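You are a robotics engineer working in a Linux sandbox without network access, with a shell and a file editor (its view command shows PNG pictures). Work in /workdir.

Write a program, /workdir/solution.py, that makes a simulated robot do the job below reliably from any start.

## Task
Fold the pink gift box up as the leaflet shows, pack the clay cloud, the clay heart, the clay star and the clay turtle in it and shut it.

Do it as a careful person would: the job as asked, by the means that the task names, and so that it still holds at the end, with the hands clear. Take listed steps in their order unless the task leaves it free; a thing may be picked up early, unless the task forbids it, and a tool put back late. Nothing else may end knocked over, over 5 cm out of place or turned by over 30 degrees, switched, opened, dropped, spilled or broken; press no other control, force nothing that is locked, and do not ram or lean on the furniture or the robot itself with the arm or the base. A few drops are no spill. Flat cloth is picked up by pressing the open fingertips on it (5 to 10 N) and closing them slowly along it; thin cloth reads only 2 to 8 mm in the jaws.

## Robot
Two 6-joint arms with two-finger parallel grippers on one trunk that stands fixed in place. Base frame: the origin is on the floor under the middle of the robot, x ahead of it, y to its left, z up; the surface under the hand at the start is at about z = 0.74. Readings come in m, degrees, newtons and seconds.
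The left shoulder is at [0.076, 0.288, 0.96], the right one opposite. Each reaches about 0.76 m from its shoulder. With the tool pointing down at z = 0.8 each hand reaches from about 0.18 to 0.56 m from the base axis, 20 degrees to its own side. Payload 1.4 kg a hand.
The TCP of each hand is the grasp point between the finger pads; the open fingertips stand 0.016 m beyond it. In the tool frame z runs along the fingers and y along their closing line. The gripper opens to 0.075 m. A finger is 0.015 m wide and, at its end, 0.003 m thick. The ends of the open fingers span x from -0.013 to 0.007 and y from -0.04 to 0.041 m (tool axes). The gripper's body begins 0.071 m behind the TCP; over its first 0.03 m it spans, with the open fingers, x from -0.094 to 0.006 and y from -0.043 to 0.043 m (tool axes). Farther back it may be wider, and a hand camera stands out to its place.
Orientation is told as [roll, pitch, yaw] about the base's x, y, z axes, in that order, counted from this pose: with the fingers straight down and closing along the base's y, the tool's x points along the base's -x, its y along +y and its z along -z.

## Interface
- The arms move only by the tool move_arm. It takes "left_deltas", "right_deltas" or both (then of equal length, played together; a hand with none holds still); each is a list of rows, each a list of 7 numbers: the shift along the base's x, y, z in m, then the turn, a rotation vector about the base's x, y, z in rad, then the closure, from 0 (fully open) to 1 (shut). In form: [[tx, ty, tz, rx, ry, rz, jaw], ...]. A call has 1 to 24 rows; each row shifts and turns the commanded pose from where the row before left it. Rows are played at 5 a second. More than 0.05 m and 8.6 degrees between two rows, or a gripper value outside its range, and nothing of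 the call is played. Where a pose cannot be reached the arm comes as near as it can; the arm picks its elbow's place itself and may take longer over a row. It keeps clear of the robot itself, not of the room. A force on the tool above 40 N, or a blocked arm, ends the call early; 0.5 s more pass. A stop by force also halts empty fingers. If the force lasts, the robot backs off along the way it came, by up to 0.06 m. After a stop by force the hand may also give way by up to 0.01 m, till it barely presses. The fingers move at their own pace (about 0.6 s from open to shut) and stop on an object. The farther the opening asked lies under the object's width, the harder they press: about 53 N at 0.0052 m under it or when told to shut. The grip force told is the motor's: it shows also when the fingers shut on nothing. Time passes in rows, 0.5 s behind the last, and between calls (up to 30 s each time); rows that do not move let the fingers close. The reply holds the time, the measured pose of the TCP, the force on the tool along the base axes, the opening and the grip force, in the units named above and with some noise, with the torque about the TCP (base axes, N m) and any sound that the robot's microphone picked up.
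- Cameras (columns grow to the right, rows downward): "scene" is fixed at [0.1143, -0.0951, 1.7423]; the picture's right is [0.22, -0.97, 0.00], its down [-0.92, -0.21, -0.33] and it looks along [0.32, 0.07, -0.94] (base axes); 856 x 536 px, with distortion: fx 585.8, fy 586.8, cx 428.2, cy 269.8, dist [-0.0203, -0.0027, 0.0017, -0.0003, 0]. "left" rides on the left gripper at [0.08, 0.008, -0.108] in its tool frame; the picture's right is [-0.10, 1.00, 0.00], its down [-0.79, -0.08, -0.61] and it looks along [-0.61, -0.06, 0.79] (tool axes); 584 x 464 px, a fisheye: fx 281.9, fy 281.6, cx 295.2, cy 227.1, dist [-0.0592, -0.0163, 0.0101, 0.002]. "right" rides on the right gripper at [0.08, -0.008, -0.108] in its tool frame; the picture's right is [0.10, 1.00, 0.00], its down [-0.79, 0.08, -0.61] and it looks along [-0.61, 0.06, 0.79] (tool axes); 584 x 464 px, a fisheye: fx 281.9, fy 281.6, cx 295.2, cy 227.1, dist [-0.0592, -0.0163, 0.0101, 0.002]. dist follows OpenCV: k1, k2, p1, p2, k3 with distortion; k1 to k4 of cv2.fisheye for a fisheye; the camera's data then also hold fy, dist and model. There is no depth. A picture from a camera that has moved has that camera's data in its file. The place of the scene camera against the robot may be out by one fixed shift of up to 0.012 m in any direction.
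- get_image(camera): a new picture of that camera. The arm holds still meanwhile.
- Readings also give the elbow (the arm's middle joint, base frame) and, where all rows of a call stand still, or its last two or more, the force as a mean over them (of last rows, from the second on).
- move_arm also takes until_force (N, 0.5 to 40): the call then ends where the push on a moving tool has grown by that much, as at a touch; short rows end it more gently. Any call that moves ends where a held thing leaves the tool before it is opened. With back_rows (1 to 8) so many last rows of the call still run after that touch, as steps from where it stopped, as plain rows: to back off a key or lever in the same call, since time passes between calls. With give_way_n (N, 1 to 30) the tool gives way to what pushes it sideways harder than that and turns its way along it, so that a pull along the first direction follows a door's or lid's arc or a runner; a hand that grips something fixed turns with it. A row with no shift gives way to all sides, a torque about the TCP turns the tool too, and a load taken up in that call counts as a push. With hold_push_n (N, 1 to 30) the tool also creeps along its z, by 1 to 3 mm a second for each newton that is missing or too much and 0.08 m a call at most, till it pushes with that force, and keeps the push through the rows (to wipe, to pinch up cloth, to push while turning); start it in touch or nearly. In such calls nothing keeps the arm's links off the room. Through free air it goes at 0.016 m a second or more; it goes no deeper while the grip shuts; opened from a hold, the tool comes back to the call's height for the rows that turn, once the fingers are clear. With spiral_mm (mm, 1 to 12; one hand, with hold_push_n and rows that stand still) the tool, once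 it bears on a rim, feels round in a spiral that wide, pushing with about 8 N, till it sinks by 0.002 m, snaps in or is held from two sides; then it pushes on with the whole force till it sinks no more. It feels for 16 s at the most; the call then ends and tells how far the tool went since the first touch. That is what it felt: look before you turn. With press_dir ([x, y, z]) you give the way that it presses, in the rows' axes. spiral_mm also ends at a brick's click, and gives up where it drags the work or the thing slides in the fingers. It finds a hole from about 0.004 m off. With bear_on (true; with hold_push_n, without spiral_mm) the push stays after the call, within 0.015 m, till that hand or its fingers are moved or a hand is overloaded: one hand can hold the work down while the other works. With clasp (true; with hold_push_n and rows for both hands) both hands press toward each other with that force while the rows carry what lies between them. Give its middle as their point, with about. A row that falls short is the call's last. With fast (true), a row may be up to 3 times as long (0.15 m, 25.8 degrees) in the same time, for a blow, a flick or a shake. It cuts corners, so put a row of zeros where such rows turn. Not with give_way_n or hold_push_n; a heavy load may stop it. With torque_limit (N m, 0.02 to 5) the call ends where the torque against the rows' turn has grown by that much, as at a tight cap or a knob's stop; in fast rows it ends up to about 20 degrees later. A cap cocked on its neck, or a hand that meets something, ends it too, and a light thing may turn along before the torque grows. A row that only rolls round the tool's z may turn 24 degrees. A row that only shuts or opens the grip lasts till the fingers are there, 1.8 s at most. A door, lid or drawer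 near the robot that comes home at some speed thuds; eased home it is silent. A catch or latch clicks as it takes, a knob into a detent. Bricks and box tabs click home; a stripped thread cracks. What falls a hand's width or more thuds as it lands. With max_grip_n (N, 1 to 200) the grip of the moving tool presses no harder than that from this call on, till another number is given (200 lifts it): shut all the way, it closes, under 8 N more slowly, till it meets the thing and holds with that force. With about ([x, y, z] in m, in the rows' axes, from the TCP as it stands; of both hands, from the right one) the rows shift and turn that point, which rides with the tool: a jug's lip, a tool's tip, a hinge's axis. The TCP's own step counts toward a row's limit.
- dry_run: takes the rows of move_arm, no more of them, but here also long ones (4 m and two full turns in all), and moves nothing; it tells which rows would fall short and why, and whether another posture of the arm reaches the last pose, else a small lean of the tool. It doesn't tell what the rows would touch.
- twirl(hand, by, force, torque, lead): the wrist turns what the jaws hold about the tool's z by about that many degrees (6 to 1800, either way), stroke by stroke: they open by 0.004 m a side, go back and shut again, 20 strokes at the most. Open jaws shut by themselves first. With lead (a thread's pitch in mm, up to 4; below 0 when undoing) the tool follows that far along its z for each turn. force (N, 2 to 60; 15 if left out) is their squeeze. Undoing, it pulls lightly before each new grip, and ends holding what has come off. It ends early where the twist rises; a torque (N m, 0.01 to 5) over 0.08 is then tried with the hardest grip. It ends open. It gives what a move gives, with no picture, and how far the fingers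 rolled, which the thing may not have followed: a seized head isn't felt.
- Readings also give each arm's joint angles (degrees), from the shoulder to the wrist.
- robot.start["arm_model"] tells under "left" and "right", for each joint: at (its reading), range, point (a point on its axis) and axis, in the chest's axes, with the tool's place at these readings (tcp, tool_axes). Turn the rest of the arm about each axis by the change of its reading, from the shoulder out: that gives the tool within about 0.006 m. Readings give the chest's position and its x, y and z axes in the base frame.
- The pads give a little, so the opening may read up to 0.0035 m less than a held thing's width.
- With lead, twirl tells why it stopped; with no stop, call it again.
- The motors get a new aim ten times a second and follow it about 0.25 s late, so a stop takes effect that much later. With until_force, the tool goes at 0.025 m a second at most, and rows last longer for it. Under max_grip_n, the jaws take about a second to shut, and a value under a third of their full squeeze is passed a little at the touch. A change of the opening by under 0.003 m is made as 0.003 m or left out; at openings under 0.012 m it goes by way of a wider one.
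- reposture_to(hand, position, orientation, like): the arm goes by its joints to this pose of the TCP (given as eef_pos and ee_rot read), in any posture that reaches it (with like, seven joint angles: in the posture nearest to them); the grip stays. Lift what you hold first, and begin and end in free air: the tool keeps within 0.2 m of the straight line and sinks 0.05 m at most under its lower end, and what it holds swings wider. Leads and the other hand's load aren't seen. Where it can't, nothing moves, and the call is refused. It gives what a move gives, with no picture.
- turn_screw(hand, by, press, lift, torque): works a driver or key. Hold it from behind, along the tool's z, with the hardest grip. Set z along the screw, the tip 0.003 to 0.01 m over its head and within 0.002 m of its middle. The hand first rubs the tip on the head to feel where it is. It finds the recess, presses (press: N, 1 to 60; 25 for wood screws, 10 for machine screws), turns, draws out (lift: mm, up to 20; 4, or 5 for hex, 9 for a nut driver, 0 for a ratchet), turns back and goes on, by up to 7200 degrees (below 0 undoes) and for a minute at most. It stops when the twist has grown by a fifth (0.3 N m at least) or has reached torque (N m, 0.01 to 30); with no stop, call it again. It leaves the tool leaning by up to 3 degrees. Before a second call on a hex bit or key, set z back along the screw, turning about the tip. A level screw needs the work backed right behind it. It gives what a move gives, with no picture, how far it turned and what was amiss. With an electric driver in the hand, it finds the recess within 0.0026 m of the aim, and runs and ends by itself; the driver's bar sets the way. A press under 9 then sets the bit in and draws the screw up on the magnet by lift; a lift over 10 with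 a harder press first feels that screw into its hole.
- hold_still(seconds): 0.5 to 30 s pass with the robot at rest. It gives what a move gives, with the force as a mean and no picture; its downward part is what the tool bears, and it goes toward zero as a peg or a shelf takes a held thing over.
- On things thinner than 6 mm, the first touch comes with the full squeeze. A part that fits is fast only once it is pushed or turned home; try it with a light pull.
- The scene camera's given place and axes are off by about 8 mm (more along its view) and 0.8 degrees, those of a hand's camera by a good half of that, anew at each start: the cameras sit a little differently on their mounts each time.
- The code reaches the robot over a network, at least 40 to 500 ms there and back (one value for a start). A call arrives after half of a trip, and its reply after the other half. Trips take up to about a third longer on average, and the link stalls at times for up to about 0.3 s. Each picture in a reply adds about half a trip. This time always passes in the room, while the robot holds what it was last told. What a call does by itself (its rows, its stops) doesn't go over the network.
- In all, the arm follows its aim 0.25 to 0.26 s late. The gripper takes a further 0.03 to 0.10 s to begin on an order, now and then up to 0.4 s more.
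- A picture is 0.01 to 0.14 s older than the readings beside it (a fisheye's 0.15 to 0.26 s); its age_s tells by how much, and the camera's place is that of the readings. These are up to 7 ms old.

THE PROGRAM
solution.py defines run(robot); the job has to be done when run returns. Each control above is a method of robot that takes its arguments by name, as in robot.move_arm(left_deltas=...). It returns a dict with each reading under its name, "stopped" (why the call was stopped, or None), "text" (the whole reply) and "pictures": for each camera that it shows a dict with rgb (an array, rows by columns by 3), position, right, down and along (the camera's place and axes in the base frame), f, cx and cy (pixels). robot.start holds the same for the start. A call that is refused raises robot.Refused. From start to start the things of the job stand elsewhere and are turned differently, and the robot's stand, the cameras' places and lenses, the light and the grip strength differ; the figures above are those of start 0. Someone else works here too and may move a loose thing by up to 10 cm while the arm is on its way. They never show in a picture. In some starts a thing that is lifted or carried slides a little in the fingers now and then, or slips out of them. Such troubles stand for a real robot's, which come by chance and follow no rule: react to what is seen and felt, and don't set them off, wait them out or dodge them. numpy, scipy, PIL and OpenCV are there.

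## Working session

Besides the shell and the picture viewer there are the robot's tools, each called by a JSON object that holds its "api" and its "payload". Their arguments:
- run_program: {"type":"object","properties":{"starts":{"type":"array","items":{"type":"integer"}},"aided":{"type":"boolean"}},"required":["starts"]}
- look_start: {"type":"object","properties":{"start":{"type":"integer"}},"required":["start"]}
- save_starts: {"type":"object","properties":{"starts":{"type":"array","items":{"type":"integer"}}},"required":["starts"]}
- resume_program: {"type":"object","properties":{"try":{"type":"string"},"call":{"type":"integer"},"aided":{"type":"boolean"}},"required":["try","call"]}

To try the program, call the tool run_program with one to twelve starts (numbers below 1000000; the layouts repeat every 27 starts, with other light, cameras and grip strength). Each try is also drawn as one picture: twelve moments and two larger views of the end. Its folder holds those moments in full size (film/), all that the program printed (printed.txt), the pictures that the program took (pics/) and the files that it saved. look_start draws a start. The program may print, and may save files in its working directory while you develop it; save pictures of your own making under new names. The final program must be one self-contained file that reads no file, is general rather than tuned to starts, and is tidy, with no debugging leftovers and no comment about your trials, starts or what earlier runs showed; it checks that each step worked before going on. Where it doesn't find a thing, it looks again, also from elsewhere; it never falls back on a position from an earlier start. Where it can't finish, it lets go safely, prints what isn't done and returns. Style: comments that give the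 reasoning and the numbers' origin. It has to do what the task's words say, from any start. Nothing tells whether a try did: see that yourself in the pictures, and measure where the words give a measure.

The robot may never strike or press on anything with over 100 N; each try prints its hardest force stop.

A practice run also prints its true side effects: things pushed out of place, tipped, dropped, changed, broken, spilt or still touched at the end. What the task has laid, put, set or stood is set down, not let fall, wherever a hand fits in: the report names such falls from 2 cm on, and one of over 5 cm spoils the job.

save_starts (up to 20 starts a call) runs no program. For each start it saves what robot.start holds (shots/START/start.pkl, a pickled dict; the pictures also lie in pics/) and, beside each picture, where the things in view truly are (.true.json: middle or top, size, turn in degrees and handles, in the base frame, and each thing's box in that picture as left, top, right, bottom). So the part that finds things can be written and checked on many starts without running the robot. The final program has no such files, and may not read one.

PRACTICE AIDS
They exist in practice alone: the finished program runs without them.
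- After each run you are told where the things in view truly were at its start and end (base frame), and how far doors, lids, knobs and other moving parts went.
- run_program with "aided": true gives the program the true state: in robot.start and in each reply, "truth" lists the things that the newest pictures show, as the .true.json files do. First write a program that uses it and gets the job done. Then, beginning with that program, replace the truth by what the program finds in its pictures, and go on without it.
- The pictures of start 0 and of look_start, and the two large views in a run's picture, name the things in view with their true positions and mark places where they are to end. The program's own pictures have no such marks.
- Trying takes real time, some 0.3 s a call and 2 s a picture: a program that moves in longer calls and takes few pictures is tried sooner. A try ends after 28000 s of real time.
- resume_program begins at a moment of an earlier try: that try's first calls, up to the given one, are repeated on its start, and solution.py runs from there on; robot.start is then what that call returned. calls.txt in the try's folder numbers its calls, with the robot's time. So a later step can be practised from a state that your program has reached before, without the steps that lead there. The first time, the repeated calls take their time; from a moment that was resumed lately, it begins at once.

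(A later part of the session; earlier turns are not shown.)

```bash
cd /workdir; sed -n 280,345p src/e_work.py; sed -n 1,142p src/f_steps.py; cat dev/x_log.py; tail -c 3000 solution.py | grep -n GUARD | head -3; grep -n "^GUARD" solution.py
```

```text
    def check_grip(arm):
        if not 0.001 < arm.opening < 0.013:
            raise Trouble(f"the {arm.name} hand has no hold of the card")

    def open_and_leave(self, arm):
        self.move({arm: Aim(arm.aim.tool, opening=arm.wanted_opening)})
        self.jaws(arm, np.clip(arm.opening + 0.014, 0.03, OPEN))
        tools = [backed(arm.aim.tool, distance) for distance in (0.015, 0.03, HOVER)]
        self.move({arm: [Aim(tool) for tool in tools if arm.spare(tool) > 0] or arm.aim}, step=0.015)

    def let_go(self):
        if self.holder:
            arm, self.holder = self.holder.arm, None
            self.open_and_leave(arm)
            self.believe(self.card)

    def take(self, way):
        if not (self.holder and self.holder.arm is way.arm and np.array_equal(self.holder.grip, way.grip)):
            self.let_go()
            self.park(self.other(way.arm))
            self.hover(way.arm, backed(self.shape().frames[way.wall] @ way.grip, HOVER), 0.036)
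            self.move({way.arm: Aim(self.card.frames[way.wall] @ way.grip)})
            self.settle(way.arm, 0.003)
            self.clamp(way.arm)
            self.holder = way

    def bring(self, plan):
        """Slides the card to the plan's place by a wall, if it is not there; then the helper takes its wall."""
        places, here = places_around(self.card.frame)
        if plan.node != here:
            def toll(slide):
                way, steps, reach = slide
                keeps = plan.helper and plan.helper.wall == way.wall and plan.helper.arm is way.arm \
                    and np.array_equal(plan.helper.grip, way.grip)
                return 0.02 * steps[plan.node] + way.cost - 0.15 * bool(keeps) - 0.5 * min(reach[here], reach[plan.node])

            way, steps, _ = min((slide for slide in plan.slides if slide[1][plan.node] < np.inf), key=toll)
            path = [plan.node]
            while steps[path[0]] > 0:
                # Back through the flood, as near to the straight line as it allows.
                count, node = steps[path[0]], np.array(path[0])
                before = [other for other in np.argwhere(steps == count - 1) if np.abs(other - node).max() == 1]
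                path.insert(0, tuple(min(before, key=lambda other: norm(
                    other - here - (plan.node - np.array(here)) * (count - 1) / steps[plan.node]))))
            self.take(way)
            self.park(self.other(way.arm))
            held = inverse(self.card.frame) @ way.arm.aim.tool
            self.move({way.arm: [Aim(place_at(*places[node]) @ held) for node in path[1:]]}, step=0.02, rest=1)
            self.believe(self.card.at(plan.frame), 0.008)
            self.check_grip(way.arm)
        if plan.helper and plan.helper.wall:
            self.take(plan.helper)

    def presses(self, spots, shapes):
        """Ways to hold the floor down with shut fingertips."""
        flat = [name for name in NAMES if all(abs(shape.frames[name][2, 2]) > 0.99 for shape in shapes)]
        leans = [(0, 0)] + list(itertools.product((18, 34), range(0, 360, 45)))
        return [Way(arm, upright([*spot, 0.005], yaw, lean, toward), shapes, 0, flat, lean / 300)
                for arm, spot, yaw, (lean, toward) in itertools.product(self.arms, spots, range(0, 360, 45), leans)]

    def press(self, way, newtons):
        self.hover(way.arm, backed(way.tools[0], 0.025), 0)
        self.move({way.arm: [self.on_card(way.tools[0]), self.on_card(Aim(way.tools[0], -newtons * UP))]}, step=0.007)

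    def lift_off(self, arm):
        self.move({arm: [Aim(arm.aim.tool), Aim(backed(arm.aim.tool, 0.025))]})


# ---------------------------------------------------------------------------
# The leaflet's steps
# ---------------------------------------------------------------------------
DWELL = 7  # s; a crease takes about this long to keep what it can of a fold


def ray(degrees):
    """In crease axes: the way that a panel points at this angle."""
    sin, cos = sincos(degrees)
    return np.array([cos, 0, sin])


class Stance:
    """Poses of a hand whose jaws open across a crease of the floor, in the card's axes."""

    def __init__(self, name, facing, lean, along=0.0):
        self.name, self.axes = name, PANELS[name].axes
        self.facing, self.lean, self.along = facing, lean, along

    def aim(self, place, rise, finger=0.0, force=(0, 0, 0), opening=None):
        """Puts a fingertip at a place in the crease's axes; the hand rises from it at this angle.

        finger: -1 for the outer finger, 1 for the inner one, 0 for the middle between them.
        """
        sin, cos = sincos(self.lean)
        z = self.facing * LEFT * sin - ray(rise) * cos
        x = -self.facing * LEFT * cos - ray(rise) * sin
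        y = np.cross(z, x)
        # A leaning finger touches with its corner on the camera's side.
        point = TIP + [0.006 * (self.lean > 0), finger * (opening or 0) / 2 * (y @ ray(rise + 90)), 0]
        tool = pose(np.column_stack([x, y, z]), place + self.along * LEFT) @ shift(-point)
        return Aim(tool, force, point, opening).within(self.axes)

    def at_edge(self, reach, angle, force=(0, 0, 0), above=0.0):
        """The outer finger against the panel's end."""
        place = reach * ray(angle) - CARD / 2 * ray(angle + 90) + above * UP
        return self.aim(place, 80 + 0.3 * angle * (self.name != "front"), -1, force, 0.05)

    def under(self, out, angle):
        """The outer finger under the panel; 40 degrees is as flat as the hand can lie."""
        return self.aim(out * ray(angle) - CARD / 2 * ray(angle + 90) + 0.002 * UP * (angle == 0),
                        max(40, angle), -1, angle / 15 * ray(angle + 90), 0.02)


def curl(stance, turned):
    """The inner finger rolls rim and inner wall over by this angle, while the outer one closes in on the front."""
    front = np.interp(turned, [90, 165], [82, 88])
    place = (0.051 * ray(front) + 0.007 * ray(front + min(turned, 90)) + 0.027 * ray(front + turned)
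             - CARD / 2 * ray(front + turned + 90) + 0.003 * max(0, 1 - turned / 90) * AHEAD)
    rise = np.interp(turned, [30, 90, 130, 180], [78, 68, 72, 90])
    wall = CARD / 2 + place[2] * sincos(front)[1]
    opening = (wall - place[0]) / sincos(rise)[0] + np.interp(turned, [60, 105], [0.02, 0])
    return stance.aim(place, rise, 1, opening=min(0.05, opening))


def heave(stance, angle):
    """The inner finger pushes the front up. So near the rim, the front's crease gives before the weaker ones."""
    return stance.aim(0.078 * ray(angle) - 0.0045 * ray(angle + 90), np.interp(angle, [25, 87], [58, 78]), 1,
                      opening=np.interp(angle, [25, 60], [0.02, 0.04]))


def lid_at(shape, swing):
    """As the lid is pushed, the back wall goes first, till it meets the ears."""
    return shape.bent({"back": min(swing, 88), "lid": max(0, swing - 88)})


def fork(stance, shape, swing, push=0.0):
    """The outer finger on the lid and the inner one on the flap, so that the bend between them cannot get away.

    push is the force along the lid toward its crease; it bends the flap in and keeps the box on the table.
    """
    lid = inverse(stance.axes) @ lid_at(shape, swing).axes("lid")
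    rise = np.interp(swing, [105, 160, 167, 176], [60, 112, 116, 84])
    place = apply(lid, np.array([0.155, 0, -CARD / 2])) - 0.032 * ray(min(swing, 180) if swing > rise else rise)
    opening = np.interp(swing, [100, 113, 167, 176], [0.07, 0.045, 0.043, 0.05])
    # Either crease takes 0.24 N m at most; the finger is 0.12 m from the lid's.
    force = np.interp(swing, [shape.angles["back"], 88, 100], [0, 1.4, 1.9])
    return stance.aim(place, rise, -1, force * lid[:3, 2] - push * lid[:3, 0], opening)


class Folder(Worker):
    def lift_edge(self, arm, helper, stance, reach, top, squeeze, lift):
        """Bends a flat panel up by friction on its cut edge, which holds half of the squeeze."""
        def edge(*arguments, **more):
            return self.on_card(stance.at_edge(*arguments, **more))

        self.hover(arm, stance.at_edge(reach + 0.009, 0, above=0.015).tool, 0.05)
        self.move({arm: [edge(reach + 0.009, 0, above=0.003), edge(reach + 0.009, 0, (0, 0, -5))]}, step=0.005)
        hold = helper.aim
        against = self.card.frame[:3, :3] @ PANELS[stance.name].outward * 0.3 * squeeze
        self.move({arm: [edge(reach, 0, (-6, 0, -4)), edge(reach, 0, (-squeeze, 0, -2.5))],
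                   helper: hold.pushing(hold.force + against)}, step=0.005)
        start, angle = apply(arm.tool, arm.point), 0
        for _ in range(9):
            aimed = min(top, max(angle, 0) + 20)
            self.move({arm: edge(reach, aimed, lift * ray(aimed + 90) - squeeze * ray(aimed))}, step=0.003)
            inward, _, risen = (apply(arm.tool, arm.point) - start) @ (self.card.frame @ stance.axes)[:3, :3]
            before, angle = angle, np.degrees(np.arctan2(risen, reach + inward))
            slipped = np.hypot(risen, reach + inward) < 0.62 * reach
            if slipped or angle > top - 8:
                break
            lift += 0.8 * (angle < before + 6)
        clear = stance.at_edge(reach + 0.009, 0, above=reach * sincos(min(angle, 90))[0] + 0.01 * slipped)
        self.move({arm: [arm.aim.pushing((0, 0, 0)), self.on_card(clear)], helper: hold})
        self.believe(self.card.bent({stance.name: kept(before if slipped else angle)}))
        return not slipped and angle > top - 14

    def hold_and_lift(self, way, helper, reach, top, squeeze, lift):
        """Tries the edge a few times, squeezing a little harder each time."""
        for attempt in range(3):
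            if self.lift_edge(way.arm, helper.arm, way.stance, reach, top, squeeze * (1 + attempt / 8), lift):
                return
            self.look(way.arm)
            if self.card.angles[way.stance.name] > 12:
                return
        raise Trouble(f"the {way.stance.name} slips off the finger")

    def first_side(self):
        """Nothing stands up yet to be gripped: one hand holds the floor down, the other lifts a side by its edge."""
        shape, ways = self.shape(), []
        for arm, name, facing, lean in itertools.product(self.arms, SIDES, (1, -1), (38, 28, 18)):
            first, second = Stance(name, facing, 0 if lean > 30 else 15), Stance(name, facing, lean)
            aims = [first.at_edge(0.06, 0), first.at_edge(0.0515, 45), second.under(0.066, 0), second.under(0.022, 55)]
            ways.append(Way(arm, [aim.tool for aim in aims], [shape] * 4, [0.05, 0.05, 0.02, 0.02], NAMES,
                            (38 - lean) / 100, stance=first, second=second))
        _, way, helper, *_ = self.choose(ways, self.presses([(0, -0.03), (0, 0.03)], [shape]))
        arm, stance, name = way.arm, way.second, way.stance.name
        self.park(arm)
        self.press(helper, 24)
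        if self.card.angles[name] < 14:
            # The crease yields at 0.25 N m, which is 5 N at the edge.
            self.hold_and_lift(way, helper, 0.0515, 45, 14, 4.5)
        self.travel(arm, self.card.frame @ shift(0.01 * UP) @ stance.under(0.066, 0).tool, 0.02)
        self.settle(arm)
        self.move({arm: [self.on_card(stance.under(out, 0)) for out in (0.06, 0.044)]}, step=0.006)
        self.move({arm: [self.on_card(stance.under(out, angle)) for angle, out in (
            (15, 0.039), (25, 0.036), (35, 0.03), (45, 0.024), (55, 0.022)) if angle > self.card.angles[name]]
                   or arm.aim}, step=0.008)
        self.believe(self.card.bent({name: kept(55)}))
        self.clamp(arm, self.on_card(stance.aim(0.022 * ray(55), 55)))


# ---- development logging ----
import pickle, builtins, os, traceback, time
np.set_printoptions(suppress=True,linewidth=200,precision=3)
GUARD=globals().get('GUARD',True); LOG=globals().get('LOG','log.txt'); STOP=globals().get('STOP',None); RESUME=globals().get('RESUME',None); SAVE=globals().get('SAVE','')
def log(*a): builtins.print(*a,file=open(LOG,'a'))
def print(*a):
    log(*a)
    if LOG=='log.txt': builtins.print(' '.join(map(str,a))[:130])
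TRUE_={'front wall':'front','wall top':'rim','inner wall':'inner','back wall':'back','lid flap':'flap','left lid wing':'left wing','right lid wing':'right wing'}
def short(k): return ''.join(w[0] for w in k.split()) if ' ' in k else k
def parse(T):
    out={'angles':{},'figs':{}}
    for t in T or ():
        n=t['name']
        if n=='pink gift box': out['place']=np.array([*t['centre'][:2],(t['yaw']+270)%360-180]); out['tilt']=t['tilt']
        elif n.startswith('clay'): out['figs'][n[5:]]=np.array(t['centre'])
        elif 'now' in t: out['angles'][TRUE_.get(n[14:],n[14:])]=t['now']
    return out
class Counted:
    def __init__(s,robot,n=0): s.r=robot; s.n=n; s.start=robot.start; s.Refused=robot.Refused; s.clock=0; s.truth=None; s.moves=[]; s.job=None
    def __getattr__(s,k):
        def f(**kw):
            s.n+=1; r=getattr(s.r,k)(**kw); s.clock=r.get('clock',s.clock)
            if k=='get_image': s.truth=r.get('truth'); s.pic={a:b for a,b in r['pictures'][kw['camera']].items() if a!='rgb' or SAVE}
            elif k!='dry_run':
                ex={a:b for a,b in r.items() if not a.startswith(('left_','right_','chest','left joints','right joints')) and a not in('text','clock','truth','pictures','stops so far') and not a.startswith(('stopped in','head pan','hardest press')) and b}
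                if ex: log('   !!',s.n,str(ex)[:300])
                fr=[f.name for f in traceback.extract_stack()[:-1] if f.name not in('play','move','work','run','<lambda>','f','<module>')][-3:]
                s.moves.append(dict(n=s.n,clock=s.clock,by=fr,r={a:b for a,b in r.items() if a.startswith(('left_','right_'))},card=s.job.card and (s.job.card.frame,s.job.card.angles),aim={a.name:(a.aim.tool,a.force,a.point,a.wanted_opening,a.offsets) for a in s.job.arms}))
            return r
        return f
LOOKS=[]
_picture=Sight.picture
def picture(s,arm,pic=None):
    p=_picture(s,arm,pic); r=s.robot; p.truth=parse(r.truth)
    p.entry=dict(n=r.n,cam=arm.name if arm else 'scene',pic=r.pic,truth=p.truth,arms={a.name:(a.joints,a.goal,a.offsets,a.mount,a.opening,a.wanted_opening) for a in s.arms}); LOOKS.append(p.entry); return p
Sight.picture=picture
def errors(s,T):
    d=flat_place(s.card.frame)-T.get('place',flat_place(s.card.frame)); d[2]=(d[2]+180)%360-180
    return d,{k:s.card.angles[k]-v for k,v in T['angles'].items()}
_fit=Sight.fit; FITS=[]
def fit(s,*a): FITS.append(_fit(s,*a)); return FITS[-1]
Sight.fit=fit
_study=Sight.study
def study(s,p,**k):
    p.entry['prior']=(s.state.copy(),s.covariance.copy()); p.entry['held']=bool(s.holder); FITS.clear(); t=time.time(); ok=_study(s,p,**k); T=p.truth; d,da=errors(s,T); p.entry['post']=s.state.copy(); f=max(FITS,key=lambda f:f.score)
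    log('   look',s.robot.n,p.entry['cam'][0],'ok' if ok else 'BAD','%d/%d'%(f.right,f.wrong),*(['x%d'%len(FITS)] if len(FITS)>1 else []),(d*[1e3,1e3,1]).round().astype(int),*(['tilt',T['tilt']] if T.get('tilt',0)>1 else []),' '.join('%s=%.0f%+.0f'%(short(k),T['angles'][k],v) for k,v in da.items() if abs(v)>3.5))
    if GUARD and 'place' in T and T['tilt']<4 and (not ok or norm(d[:2])>.016 or abs(d[2])>5 or max(map(abs,da.values()),default=0)>15):
        log('   GUARD'); s.state,s.covariance=p.entry['prior']; s.state,s.covariance=s.reset(PLACE,T['place']*[1,1,np.pi/180],[.004,.004,.015])
        for k,v in T['angles'].items(): s.state,s.covariance=s.reset([3+FOLDS.index(k)],np.radians(v),.02)
        f=_fit(s,p,s.state,s.covariance); log('   refit %d/%d'%(f.right,f.wrong))
        if f.wrong<.4*f.right: s.state,s.covariance=f.state,f.covariance
        s.card=s.card_of(s.state,True); ok=True
        for a in s.arms: a.offsets=s.state[ERRORS[a.name]][:12].reshape(2,6).sum(0)
    return ok
Sight.study=study
_choose=Worker.choose
def choose(s,*a,**k):
    t=time.time(); p=_choose(s,*a,**k); w,h=p.way,p.helper
    log('   plan',getattr(w,'name',''),w.arm.name,flat_place(p.frame).round(2),'score %.2f'%p.score,h and (h.wall,round(h.cost,2)),'%.1fs'%(time.time()-t)); return p
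Worker.choose=choose
_withdraw=Job.withdraw
def withdraw(s):
    e=sys.exc_info()
    if e[2]: log('   at',s.robot.n,[(f.name,f.lineno) for f in traceback.extract_tb(e[2])[1:]])
    _withdraw(s)
Job.withdraw=withdraw
import sys
_next=Job.next_step
def dump(s): pickle.dump(dict(looks=LOOKS,moves=s.robot.moves),open(SAVE+'log.pkl','wb'))
def next_step(s):
    step=_next(s); r=s.robot; T=parse(r.truth)
    if s.card:
        log('  state',flat_place(s.card.frame).round(3),' '.join('%s=%.0f'%(short(k),a) for k,a in s.card.angles.items() if abs(a)>3))
        if step and ('aside' in step[0] or 'pack' in step[0] or 'first' in step[0]):
            for e in LOOKS: T['figs'].update(e['truth']['figs'])
            log('  figs',' '.join('%s %s%s'%(k,(f.place[:2]*1e3).round().astype(int),((f.place-T['figs'].get(k,f.place))[:2]*1e3).round().astype(int)) for k,f in s.figures.items()))
        if len(LOOKS)==13 and not RESUME: log('  survey',(errors(s,LOOKS[0]['truth'])[0]*[1e3,1e3,1]).round(),'leaflet',s.leaflet and (np.array([s.leaflet[1][0],[s.leaflet[1][0,0],s.leaflet[1][1,1]]])@s.leaflet[0]).ravel().round(2),'left_end %.2f'%s.left_end,[np.degrees(a.offsets).round(1).tolist() for a in s.arms])
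    log('STEP',r.n,'t=%.0f'%r.clock,step and step[0]); dump(s)
    s.robot=None; pickle.dump(s,open(SAVE+'job%d.pkl'%r.n,'wb')) if not SAVE else None; s.robot=r
    if STOP and step and STOP(s,r,step[0]): return None
    return step
Job.next_step=next_step
class Loader(pickle.Unpickler):
    def find_class(s,m,n): return globals()[n] if n in('Job','Arm','Chain','Card','Figure','Way','Stance') else super().find_class(m,n)
def _reduce(s):
    return dict.fromkeys,([],),None
class Saver(pickle.Pickler):
    def persistent_id(s,o): return o.__name__ if isinstance(o,type) and o.__name__ in('Job','Arm','Chain','Card','Figure','Way','Stance') else None
Loader.persistent_load=lambda s,n: globals()[n]
_dump=pickle.dump
class pickle_:
    load=staticmethod(lambda f: Loader(f).load()); dump=staticmethod(lambda o,f: Saver(f).dump(o))
pickle=pickle_
_init=Job.__init__
def init(s,robot):
    if RESUME:
        s.__dict__.update(pickle.load(open('/workdir/runs/%s/job%d.pkl'%RESUME,'rb')).__dict__); s.robot=Counted(robot,RESUME[1])
        for a in s.arms: a.command=a.reading
    else: _init(s,Counted(robot))
    s.robot.job=s; globals()['JOB']=s
Job.__init__=init
_run=run
def run(robot):
    try: _run(robot)
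    except Exception: print(traceback.format_exc()[-1200:])
    dump(JOB)
2063:GUARD=True
2069:GUARD=globals().get('GUARD',True); LOG=globals().get('LOG','log.txt'); STOP=globals().get('STOP',None); RESUME=globals().get('RESUME',None); SAVE=globals().get('SAVE','')
```

{"api": "run_program", "payload": {"starts": [0,5,11,19,26,14], "aided": true}}

```text
start 0: the program ran to its end; ended at 618 s after 324 calls; force stops 1, the hardest at 41 N; side effects: none; picture: runs/039_start0/film.png
truly, at the start (base frame, m): pink gift box middle [0.353, -0.079, 0.741], turned -87.0 degrees; clay cloud middle [0.467, 0.232, 0.749], turned -117.0 degrees; pink gift box inside top [0.354, -0.079, 0.743], turned -87.0 degrees; clay heart middle [0.505, 0.09, 0.749], turned -57.0 degrees; clay star middle [0.49, -0.348, 0.749], turned -131.0 degrees; clay turtle middle [0.666, -0.236, 0.749], turned 84.0 degrees; pink gift box left side middle [0.348, 0.023, 0.741], turned to -0.0 degrees (shut 90.0, open 0.0); pink gift box right side middle [0.357, -0.181, 0.741], turned to -0.0 degrees (shut 90.0, open 0.0); pink gift box right front ear middle [0.25, -0.186, 0.741], turned to -0.0 degrees (shut 90.0, open 0.0); pink gift box left front ear middle [0.241, 0.018, 0.741], turned to -0.0 degrees (shut 90.0, open 0.0); pink gift box left back ear middle [0.455, 0.028, 0.741], turned to 0.0 degrees (shut 90.0, open 0.0); pink gift box right back ear middle [0.464, -0.176, 0.741], turned to 0.0 degrees (shut 90.0, open 0.0); pink gift box front wall middle [0.245, -0.084, 0.741], turned to -0.0 degrees (shut 90.0, open 0.0); pink gift box wall top middle [0.217, -0.085, 0.741], turned to -0.0 degrees (shut 90.0, open 0.0); pink gift box inner wall middle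 [0.188, -0.087, 0.741], turned to 0.0 degrees (shut 90.0, open 0.0); pink gift box back wall middle [0.46, -0.074, 0.741], turned to -0.0 degrees (shut 90.0, open 0.0)
truly, at the end (base frame, m): pink gift box middle [0.34, -0.049, 0.742], turned -94.0 degrees; clay cloud middle [0.345, 0.378, 0.749], turned 171.0 degrees; pink gift box inside top [0.342, -0.049, 0.743], turned -94.0 degrees; clay heart middle [0.42, 0.374, 0.749], turned 52.0 degrees; clay star middle [0.374, 0.302, 0.749], turned -158.0 degrees; clay turtle middle [0.266, 0.331, 0.749], turned 16.0 degrees; pink gift box right front ear middle [0.226, -0.144, 0.743], turned to 0.0 degrees (shut 90.0, open 0.0); pink gift box right side middle [0.333, -0.151, 0.743], turned to 4.0 degrees (shut 90.0, open 0.0); pink gift box left front ear middle [0.24, 0.06, 0.742], turned to 0.0 degrees (shut 90.0, open 0.0); pink gift box right back ear middle [0.44, -0.158, 0.743], turned to 0.0 degrees (shut 90.0, open 0.0); pink gift box left side middle [0.347, 0.053, 0.742], turned to 0.6 degrees (shut 90.0, open 0.0); pink gift box front wall middle [0.233, -0.042, 0.742], turned to 0.0 degrees (shut 90.0, open 0.0); pink gift box wall top middle [0.204, -0.04, 0.742], turned to 0.0 degrees (shut 90.0, open 0.0); pink gift box inner wall middle [0.176, -0.038, 0.742], turned to 0.0 degrees (shut 90.0, open 0.0); pink gift box left back ear middle [0.454, 0.045, 0.742], turned to 0.0 degrees (shut 90.0, open 0.0); pink gift box back wall middle [0.447, -0.056, 0.741], turned to -0.0 degrees (shut 90.0, open 0.0)
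truly, parts that move: pink gift box left side turns from 90 (shut) to 0 (open) degrees: -0 at the start, -0 to 15.2 on the way, 0.6 at the end; pink gift box right side turns from 90 (shut) to 0 (open) degrees: -0 at the start, -0 to 17.5 on the way, 4 at the end; pink gift box right front ear turns from 90 (shut) to 0 (open) degrees: -0 at the start, -0 to -0 on the way, 0 at the end; pink gift box left front ear turns from 90 (shut) to 0 (open) degrees: -0 at the start, -0 to -0 on the way, 0 at the end; pink gift box left back ear turns from 90 (shut) to 0 (open) degrees: 0 at the start, 0 to 0 on the way, 0 at the end; pink gift box right back ear turns from 90 (shut) to 0 (open) degrees: 0 at the start, 0 to 0 on the way, 0 at the end; pink gift box front wall turns from 90 (shut) to 0 (open) degrees: -0 at the start, -0 to -0 on the way, 0 at the end; pink gift box wall top turns from 90 (shut) to 0 (open) degrees: -0 at the start, -0 to -0 on the way, 0 at the end
Trouble in putting the turtle aside: the turtle is not in the right hand
Trouble in raising the first side: right hand out of reach, approached as far as the arm can
Trouble in raising the first side: the card is not where it was seen
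Trouble in raising the first side: the card is not where it was seen
Trouble in raising the first side: stopped in row 1 (left hand): the arm was blocked (hand on something outside); the commanded po
Trouble in raising the first side: the card is not where it was seen
Not done: raising the first side, and what follows it.

start 5: the program ran to its end; ended at 520 s after 295 calls; force stops 1, the hardest at 66 N; side effects: none; picture: runs/039_start5/film.png
truly, at the start (base frame, m): pink gift box middle [0.371, 0.045, 0.741], turned -103.0 degrees; clay cloud middle [0.484, 0.327, 0.749], turned 79.0 degrees; pink gift box inside top [0.373, 0.045, 0.743], turned -103.0 degrees; clay heart middle [0.391, 0.229, 0.749], turned -161.0 degrees; clay star middle [0.471, -0.209, 0.749], turned 44.0 degrees; clay turtle middle [0.549, -0.179, 0.749], turned 47.0 degrees; pink gift box right side middle [0.347, -0.054, 0.741], turned to -0.0 degrees (shut 90.0, open 0.0); pink gift box left side middle [0.394, 0.144, 0.741], turned to -0.0 degrees (shut 90.0, open 0.0); pink gift box left front ear middle [0.29, 0.169, 0.741], turned to -0.0 degrees (shut 90.0, open 0.0); pink gift box right front ear middle [0.243, -0.029, 0.741], turned to -0.0 degrees (shut 90.0, open 0.0); pink gift box right back ear middle [0.451, -0.079, 0.741], turned to 0.0 degrees (shut 90.0, open 0.0); pink gift box front wall middle [0.267, 0.07, 0.741], turned to -0.0 degrees (shut 90.0, open 0.0); pink gift box wall top middle [0.238, 0.076, 0.741], turned to -0.0 degrees (shut 90.0, open 0.0); pink gift box left back ear middle [0.498, 0.12, 0.741], turned to 0.0 degrees (shut 90.0, open 0.0); pink gift box inner wall middle [0.211, 0.083, 0.741], turned to 0.0 degrees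 (shut 90.0, open 0.0); pink gift box back wall middle [0.475, 0.02, 0.741], turned to -0.0 degrees (shut 90.0, open 0.0)
truly, at the end (base frame, m): pink gift box middle [0.343, 0.005, 0.741], turned -100.0 degrees; clay cloud middle [0.484, 0.327, 0.749], turned 79.0 degrees; pink gift box inside top [0.345, 0.005, 0.743], turned -100.0 degrees; clay heart middle [0.26, 0.414, 0.749], turned -84.0 degrees; clay star middle [0.417, 0.413, 0.749], turned -78.0 degrees; clay turtle middle [0.342, 0.403, 0.749], turned 30.0 degrees; pink gift box left front ear middle [0.254, 0.124, 0.742], turned to 0.0 degrees (shut 90.0, open 0.0); pink gift box left side middle [0.36, 0.106, 0.742], turned to 0.1 degrees (shut 90.0, open 0.0); pink gift box wall top middle [0.209, 0.028, 0.742], turned to 0.0 degrees (shut 90.0, open 0.0); pink gift box inner wall middle [0.181, 0.033, 0.742], turned to 0.0 degrees (shut 90.0, open 0.0); pink gift box right front ear middle [0.22, -0.077, 0.742], turned to 0.0 degrees (shut 90.0, open 0.0); pink gift box right side middle [0.326, -0.096, 0.742], turned to 0.0 degrees (shut 90.0, open 0.0); pink gift box front wall middle [0.237, 0.023, 0.742], turned to 0.0 degrees (shut 90.0, open 0.0); pink gift box right back ear middle [0.431, -0.113, 0.742], turned to 0.0 degrees (shut 90.0, open 0.0); pink gift box left back ear middle [0.465, 0.088, 0.742], turned to 0.0 degrees (shut 90.0, open 0.0); pink gift box back wall middle [0.449, -0.013, 0.741], turned to -0.0 degrees (shut 90.0, open 0.0)
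truly, parts that move: pink gift box right side turns from 90 (shut) to 0 (open) degrees: -0 at the start, -0 to -0 on the way, 0 at the end; pink gift box left side turns from 90 (shut) to 0 (open) degrees: -0 at the start, -0 to 4.2 on the way, 0.1 at the end; pink gift box left front ear turns from 90 (shut) to 0 (open) degrees: -0 at the start, -0 to -0 on the way, 0 at the end; pink gift box right front ear turns from 90 (shut) to 0 (open) degrees: -0 at the start, -0 to -0 on the way, 0 at the end; pink gift box right back ear turns from 90 (shut) to 0 (open) degrees: 0 at the start, 0 to 0 on the way, 0 at the end; pink gift box front wall turns from 90 (shut) to 0 (open) degrees: -0 at the start, -0 to 0.1 on the way, 0 at the end; pink gift box wall top turns from 90 (shut) to 0 (open) degrees: -0 at the start, -0 to -0 on the way, 0 at the end; pink gift box left back ear turns from 90 (shut) to 0 (open) degrees: 0 at the start, 0 to 0 on the way, 0 at the end
Trouble in putting the turtle aside: the turtle is not in the right hand
Trouble in raising the first side: left hand out of reach, approached as far as the arm can
Trouble in raising the first side: stopped in row 15 (right hand): the force on the tool passed its limit at 66 N (the readings ar
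Trouble in raising the first side: the card is not where it was seen
Trouble in raising the first side: the card is not where it was seen
Trouble in raising the first side: stopped in row 9 (right hand): the arm was blocked (hand on something outside); the commanded p
Not done: raising the first side, and what follows it.

start 11: the program ran to its end; ended at 338 s after 184 calls; force stops 0; side effects: none; picture: runs/039_start11/film.png
truly, at the start (base frame, m): pink gift box middle [0.322, -0.081, 0.741], turned -82.0 degrees; clay cloud middle [0.437, 0.138, 0.749], turned -151.0 degrees; pink gift box inside top [0.324, -0.08, 0.743], turned -82.0 degrees; clay heart middle [0.405, 0.301, 0.749], turned 158.0 degrees; clay star middle [0.625, -0.194, 0.749], turned 111.0 degrees; clay turtle middle [0.697, -0.259, 0.749], turned 144.0 degrees; pink gift box right side middle [0.337, -0.182, 0.741], turned to -0.0 degrees (shut 90.0, open 0.0); pink gift box right back ear middle [0.442, -0.166, 0.741], turned to 0.0 degrees (shut 90.0, open 0.0); pink gift box right front ear middle [0.23, -0.197, 0.741], turned to -0.0 degrees (shut 90.0, open 0.0); pink gift box left side middle [0.307, 0.02, 0.741], turned to -0.0 degrees (shut 90.0, open 0.0); pink gift box back wall middle [0.428, -0.065, 0.741], turned to -0.0 degrees (shut 90.0, open 0.0); pink gift box left front ear middle [0.201, 0.005, 0.741], turned to -0.0 degrees (shut 90.0, open 0.0); pink gift box front wall middle [0.216, -0.096, 0.741], turned to -0.0 degrees (shut 90.0, open 0.0); pink gift box wall top middle [0.187, -0.1, 0.741], turned to -0.0 degrees (shut 90.0, open 0.0); pink gift box left back ear middle [0.413, 0.036, 0.741], turned to 0.0 degrees (shut 90.0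, open 0.0); pink gift box right lid wing middle [0.546, -0.141, 0.741], turned to 0.0 degrees (shut 90.0, open 0.0)
truly, at the end (base frame, m): pink gift box middle [0.322, -0.081, 0.741], turned -82.0 degrees; pink gift box inside top [0.324, -0.08, 0.743], turned -82.0 degrees; clay heart middle [0.405, 0.301, 0.749], turned 158.0 degrees; clay star middle [0.738, -0.2, 0.749], turned 145.0 degrees; clay turtle middle [0.697, -0.259, 0.749], turned 144.0 degrees; pink gift box right front ear middle [0.23, -0.197, 0.741], turned to -0.0 degrees (shut 90.0, open 0.0); pink gift box right side middle [0.337, -0.182, 0.741], turned to -0.0 degrees (shut 90.0, open 0.0); pink gift box front wall middle [0.216, -0.096, 0.741], turned to -0.0 degrees (shut 90.0, open 0.0); pink gift box wall top middle [0.187, -0.1, 0.741], turned to -0.0 degrees (shut 90.0, open 0.0); pink gift box inner wall middle [0.159, -0.104, 0.741], turned to 0.0 degrees (shut 90.0, open 0.0); pink gift box right back ear middle [0.442, -0.166, 0.741], turned to 0.0 degrees (shut 90.0, open 0.0); pink gift box left side middle [0.307, 0.02, 0.741], turned to -0.0 degrees (shut 90.0, open 0.0); pink gift box back wall middle [0.428, -0.065, 0.741], turned to -0.0 degrees (shut 90.0, open 0.0); pink gift box left front ear middle [0.201, 0.005, 0.741], turned to -0.0 degrees (shut 90.0, open 0.0); pink gift box left back ear middle [0.413, 0.036, 0.741], turned to 0.0 degrees (shut 90.0, open 0.0); pink gift box right lid wing middle [0.546, -0.141, 0.741], turned to 0.0 degrees (shut 90.0, open 0.0)
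truly, parts that move: pink gift box right side turns from 90 (shut) to 0 (open) degrees: -0 at the start, -0 to -0 on the way, -0 at the end; pink gift box right back ear turns from 90 (shut) to 0 (open) degrees: 0 at the start, 0 to 0 on the way, 0 at the end; pink gift box right front ear turns from 90 (shut) to 0 (open) degrees: -0 at the start, -0 to -0 on the way, -0 at the end; pink gift box left side turns from 90 (shut) to 0 (open) degrees: -0 at the start, -0 to -0 on the way, -0 at the end; pink gift box back wall turns from 90 (shut) to 0 (open) degrees: -0 at the start, -0 to -0 on the way, -0 at the end; pink gift box left front ear turns from 90 (shut) to 0 (open) degrees: -0 at the start, -0 to -0 on the way, -0 at the end; pink gift box front wall turns from 90 (shut) to 0 (open) degrees: -0 at the start, -0 to -0 on the way, -0 at the end; pink gift box wall top turns from 90 (shut) to 0 (open) degrees: -0 at the start, -0 to -0 on the way, -0 at the end
Trouble in putting the star aside: the star is not in the right hand
Trouble in putting the star aside: the star is not in the right hand
Trouble in putting the star aside: the star is not in the right hand
Trouble in putting the star aside: the star is not in the right hand
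Trouble in putting the star aside: the star is not in the right hand
Not done: putting the star aside, and what follows it.

start 19: the program ran to its end; ended at 434 s after 205 calls; force stops 0; side effects: none; picture: runs/039_start19/film.png
truly, at the start (base frame, m): pink gift box middle [0.35, 0.018, 0.741], turned -93.0 degrees; clay cloud middle [0.424, 0.207, 0.749], turned -146.0 degrees; pink gift box inside top [0.352, 0.018, 0.743], turned -93.0 degrees; clay heart middle [0.338, 0.32, 0.749], turned 172.0 degrees; clay star middle [0.479, -0.173, 0.749], turned -18.0 degrees; clay turtle middle [0.369, -0.171, 0.749], turned 141.0 degrees; pink gift box left side middle [0.356, 0.12, 0.741], turned to -0.0 degrees (shut 90.0, open 0.0); pink gift box left back ear middle [0.462, 0.114, 0.741], turned to 0.0 degrees (shut 90.0, open 0.0); pink gift box left front ear middle [0.249, 0.126, 0.741], turned to -0.0 degrees (shut 90.0, open 0.0); pink gift box back wall middle [0.457, 0.012, 0.741], turned to -0.0 degrees (shut 90.0, open 0.0); pink gift box front wall middle [0.243, 0.025, 0.741], turned to -0.0 degrees (shut 90.0, open 0.0); pink gift box wall top middle [0.214, 0.026, 0.741], turned to -0.0 degrees (shut 90.0, open 0.0); pink gift box left lid wing middle [0.567, 0.097, 0.741], turned to 0.0 degrees (shut 90.0, open 0.0); pink gift box inner wall middle [0.185, 0.028, 0.741], turned to 0.0 degrees (shut 90.0, open 0.0); pink gift box right side middle [0.344, -0.084, 0.741], turned to -0.0 degrees (shut 90.0, open 0.0); pink gift box lid middle [0.559, 0.006, 0.741], turned to 0.0 degrees (shut 90.0, open 0.0)
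truly, at the end (base frame, m): pink gift box middle [0.35, 0.018, 0.741], turned -93.0 degrees; clay cloud middle [0.279, 0.405, 0.749], turned -85.0 degrees; pink gift box inside top [0.352, 0.018, 0.743], turned -93.0 degrees; clay heart middle [0.338, 0.32, 0.749], turned 172.0 degrees; clay star middle [0.525, -0.205, 0.749], turned 6.0 degrees; clay turtle middle [0.359, 0.402, 0.749], turned -143.0 degrees; pink gift box left front ear middle [0.249, 0.126, 0.741], turned to -0.0 degrees (shut 90.0, open 0.0); pink gift box left side middle [0.356, 0.12, 0.741], turned to -0.0 degrees (shut 90.0, open 0.0); pink gift box right front ear middle [0.237, -0.077, 0.741], turned to -0.0 degrees (shut 90.0, open 0.0); pink gift box right side middle [0.344, -0.084, 0.741], turned to -0.0 degrees (shut 90.0, open 0.0); pink gift box left back ear middle [0.462, 0.114, 0.741], turned to 0.0 degrees (shut 90.0, open 0.0); pink gift box front wall middle [0.243, 0.025, 0.741], turned to -0.0 degrees (shut 90.0, open 0.0); pink gift box wall top middle [0.214, 0.026, 0.741], turned to -0.0 degrees (shut 90.0, open 0.0); pink gift box inner wall middle [0.185, 0.028, 0.741], turned to 0.0 degrees (shut 90.0, open 0.0); pink gift box right back ear middle [0.45, -0.09, 0.741], turned to 0.0 degrees (shut 90.0, open 0.0); box leaflet middle [0.662, 0.368, 0.873], turned -84.0 degrees
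truly, parts that move: pink gift box left side turns from 90 (shut) to 0 (open) degrees: -0 at the start, -0 to -0 on the way, -0 at the end; pink gift box left back ear turns from 90 (shut) to 0 (open) degrees: 0 at the start, 0 to 0 on the way, 0 at the end; pink gift box left front ear turns from 90 (shut) to 0 (open) degrees: -0 at the start, -0 to -0 on the way, -0 at the end; pink gift box back wall turns from 90 (shut) to 0 (open) degrees: -0 at the start, -0 to -0 on the way, -0 at the end; pink gift box front wall turns from 90 (shut) to 0 (open) degrees: -0 at the start, -0 to -0 on the way, -0 at the end; pink gift box wall top turns from 90 (shut) to 0 (open) degrees: -0 at the start, -0 to -0 on the way, -0 at the end; pink gift box left lid wing turns from 90 (shut) to 0 (open) degrees: 0 at the start, 0 to 0 on the way, 0 at the end; pink gift box inner wall turns from 90 (shut) to 0 (open) degrees: 0 at the start, 0 to 0 on the way, 0 at the end
Trouble in putting the star aside: the star is not in the left hand
Trouble in putting the star aside: the star is not in the left hand
Trouble in putting the star aside: the star is not in the left hand
Trouble in putting the star aside: the star is not in the left hand
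Trouble in putting the star aside: the star is not in the left hand
Not done: putting the star aside, and what follows it.

start 26: the program ran to its end; ended at 382 s after 222 calls; force stops 0; side effects: none; picture: runs/039_start26/film.png
truly, at the start (base frame, m): pink gift box middle [0.341, -0.169, 0.741], turned -85.0 degrees; clay cloud middle [0.344, 0.032, 0.749], turned 142.0 degrees; pink gift box inside top [0.343, -0.169, 0.743], turned -85.0 degrees; clay heart middle [0.407, 0.123, 0.749], turned 57.0 degrees; clay star middle [0.391, -0.394, 0.749], turned -97.0 degrees; clay turtle middle [0.704, -0.396, 0.749], turned -169.0 degrees; pink gift box right side middle [0.35, -0.271, 0.741], turned to -0.0 degrees (shut 90.0, open 0.0); pink gift box right front ear middle [0.243, -0.28, 0.741], turned to -0.0 degrees (shut 90.0, open 0.0); pink gift box left side middle [0.333, -0.067, 0.741], turned to -0.0 degrees (shut 90.0, open 0.0); pink gift box left front ear middle [0.225, -0.077, 0.741], turned to -0.0 degrees (shut 90.0, open 0.0); pink gift box right back ear middle [0.456, -0.262, 0.741], turned to 0.0 degrees (shut 90.0, open 0.0); pink gift box front wall middle [0.234, -0.178, 0.741], turned to -0.0 degrees (shut 90.0, open 0.0); pink gift box wall top middle [0.206, -0.181, 0.741], turned to -0.0 degrees (shut 90.0, open 0.0); pink gift box left back ear middle [0.439, -0.059, 0.741], turned to 0.0 degrees (shut 90.0, open 0.0); pink gift box inner wall middle [0.177, -0.183, 0.741], turned to 0.0 degrees (shut 90.0, open 0.0); pink gift box back wall middle [0.448, -0.16, 0.741], turned to -0.0 degrees (shut 90.0, open 0.0)
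truly, at the end (base frame, m): pink gift box middle [0.341, -0.169, 0.741], turned -85.0 degrees; clay cloud middle [0.278, 0.305, 0.749], turned -97.0 degrees; pink gift box inside top [0.343, -0.169, 0.743], turned -85.0 degrees; clay heart middle [0.359, 0.344, 0.749], turned 56.0 degrees; clay star middle [0.432, 0.3, 0.749], turned 161.0 degrees; clay turtle middle [0.275, 0.191, 0.749], turned -58.0 degrees; pink gift box right front ear middle [0.243, -0.28, 0.741], turned to -0.0 degrees (shut 90.0, open 0.0); pink gift box right side middle [0.35, -0.271, 0.741], turned to -0.0 degrees (shut 90.0, open 0.0); pink gift box front wall middle [0.234, -0.178, 0.741], turned to -0.0 degrees (shut 90.0, open 0.0); pink gift box wall top middle [0.206, -0.181, 0.741], turned to -0.0 degrees (shut 90.0, open 0.0); pink gift box inner wall middle [0.177, -0.183, 0.741], turned to 0.0 degrees (shut 90.0, open 0.0); pink gift box right back ear middle [0.456, -0.262, 0.741], turned to 0.0 degrees (shut 90.0, open 0.0); pink gift box left front ear middle [0.225, -0.077, 0.741], turned to -0.0 degrees (shut 90.0, open 0.0); pink gift box back wall middle [0.448, -0.16, 0.741], turned to -0.0 degrees (shut 90.0, open 0.0); pink gift box left side middle [0.333, -0.067, 0.741], turned to -0.0 degrees (shut 90.0, open 0.0); pink gift box right lid wing middle [0.561, -0.242, 0.741], turned to 0.0 degrees (shut 90.0, open 0.0)
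truly, parts that move: pink gift box right side turns from 90 (shut) to 0 (open) degrees: -0 at the start, -0 to -0 on the way, -0 at the end; pink gift box right front ear turns from 90 (shut) to 0 (open) degrees: -0 at the start, -0 to -0 on the way, -0 at the end; pink gift box left side turns from 90 (shut) to 0 (open) degrees: -0 at the start, -0 to -0 on the way, -0 at the end; pink gift box left front ear turns from 90 (shut) to 0 (open) degrees: -0 at the start, -0 to -0 on the way, -0 at the end; pink gift box right back ear turns from 90 (shut) to 0 (open) degrees: 0 at the start, 0 to 0 on the way, 0 at the end; pink gift box front wall turns from 90 (shut) to 0 (open) degrees: -0 at the start, -0 to -0 on the way, -0 at the end; pink gift box wall top turns from 90 (shut) to 0 (open) degrees: -0 at the start, -0 to -0 on the way, -0 at the end; pink gift box left back ear turns from 90 (shut) to 0 (open) degrees: 0 at the start, 0 to 0 on the way, 0 at the end
Trouble in putting the turtle aside: stopped in row 3 (left hand): the held thing left the tool; the commanded pose is now the mea
Trouble in putting the turtle aside: stopped in row 3 (left hand): the held thing left the tool; the commanded pose is now the mea
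Not done: putting the turtle aside, and what follows it.

start 14: the program ran to its end; ended at 258 s after 155 calls; force stops 0; side effects: none; picture: runs/039_start14/film.png
truly, at the start (base frame, m): pink gift box middle [0.396, -0.045, 0.741], turned -121.0 degrees; clay cloud middle [0.522, 0.106, 0.749], turned 26.0 degrees; pink gift box inside top [0.398, -0.046, 0.743], turned -121.0 degrees; clay heart middle [0.409, 0.23, 0.749], turned 1.0 degrees; clay star middle [0.632, -0.314, 0.749], turned 129.0 degrees; clay turtle middle [0.765, -0.162, 0.749], turned -39.0 degrees; pink gift box left front ear middle [0.357, 0.098, 0.741], turned to -0.0 degrees (shut 90.0, open 0.0); pink gift box right side middle [0.344, -0.132, 0.741], turned to -0.0 degrees (shut 90.0, open 0.0); pink gift box right front ear middle [0.252, -0.076, 0.741], turned to -0.0 degrees (shut 90.0, open 0.0); pink gift box inner wall middle [0.256, 0.04, 0.741], turned to 0.0 degrees (shut 90.0, open 0.0); pink gift box wall top middle [0.28, 0.026, 0.741], turned to -0.0 degrees (shut 90.0, open 0.0); pink gift box front wall middle [0.305, 0.011, 0.741], turned to -0.0 degrees (shut 90.0, open 0.0); pink gift box right back ear middle [0.435, -0.187, 0.741], turned to 0.0 degrees (shut 90.0, open 0.0); pink gift box left side middle [0.449, 0.042, 0.741], turned to -0.0 degrees (shut 90.0, open 0.0); pink gift box back wall middle [0.488, -0.101, 0.741], turned to -0.0 degrees (shut 90.0, open 0.0); pink gift box right lid wing middle [0.531, -0.234, 0.741], turned to 0.0 degrees (shut 90.0, open 0.0)
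truly, at the end (base frame, m): pink gift box middle [0.396, -0.045, 0.742], turned -121.0 degrees; clay cloud middle [0.295, 0.348, 0.749], turned 41.0 degrees; pink gift box inside top [0.397, -0.046, 0.743], turned -121.0 degrees; clay heart middle [0.377, 0.387, 0.749], turned -59.0 degrees; clay star middle [0.632, -0.314, 0.749], turned 129.0 degrees; clay turtle middle [0.781, -0.154, 0.749], turned -64.0 degrees; pink gift box left front ear middle [0.357, 0.098, 0.742], turned to 0.0 degrees (shut 90.0, open 0.0); pink gift box right side middle [0.343, -0.132, 0.742], turned to 0.0 degrees (shut 90.0, open 0.0); pink gift box right back ear middle [0.434, -0.187, 0.742], turned to 0.0 degrees (shut 90.0, open 0.0); pink gift box right front ear middle [0.251, -0.076, 0.742], turned to 0.0 degrees (shut 90.0, open 0.0); pink gift box inner wall middle [0.255, 0.041, 0.742], turned to -0.0 degrees (shut 90.0, open 0.0); pink gift box wall top middle [0.279, 0.026, 0.742], turned to -0.0 degrees (shut 90.0, open 0.0); pink gift box front wall middle [0.304, 0.011, 0.742], turned to 0.0 degrees (shut 90.0, open 0.0); pink gift box right lid wing middle [0.53, -0.234, 0.742], turned to 0.0 degrees (shut 90.0, open 0.0); pink gift box left side middle [0.449, 0.042, 0.742], turned to -0.0 degrees (shut 90.0, open 0.0); pink gift box back wall middle [0.487, -0.101, 0.742], turned to -0.0 degrees (shut 90.0, open 0.0)
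truly, parts that move: pink gift box left front ear turns from 90 (shut) to 0 (open) degrees: -0 at the start, -0 to -0 on the way, 0 at the end; pink gift box right side turns from 90 (shut) to 0 (open) degrees: -0 at the start, -0 to -0 on the way, 0 at the end; pink gift box right front ear turns from 90 (shut) to 0 (open) degrees: -0 at the start, -0 to -0 on the way, 0 at the end; pink gift box inner wall turns from 90 (shut) to 0 (open) degrees: 0 at the start, 0 to 0 on the way, -0 at the end; pink gift box wall top turns from 90 (shut) to 0 (open) degrees: -0 at the start, -0 to -0 on the way, -0 at the end; pink gift box front wall turns from 90 (shut) to 0 (open) degrees: -0 at the start, -0 to -0 on the way, 0 at the end; pink gift box right back ear turns from 90 (shut) to 0 (open) degrees: 0 at the start, 0 to 0 on the way, 0 at the end; pink gift box left side turns from 90 (shut) to 0 (open) degrees: -0 at the start, -0 to -0 on the way, -0 at the end
Trouble in putting the cloud aside: stopped in row 20 (left hand): the held thing left the tool; the commanded pose is now the mea
Trouble in putting the turtle aside: the turtle is not in the right hand
Trouble in putting the turtle aside: no way to carry the turtle
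Trouble in putting the turtle aside: no way to carry the turtle
Trouble in putting the turtle aside: no way to carry the turtle
Trouble in putting the turtle aside: no way to carry the turtle
Not done: putting the turtle aside, and what follows it.
```

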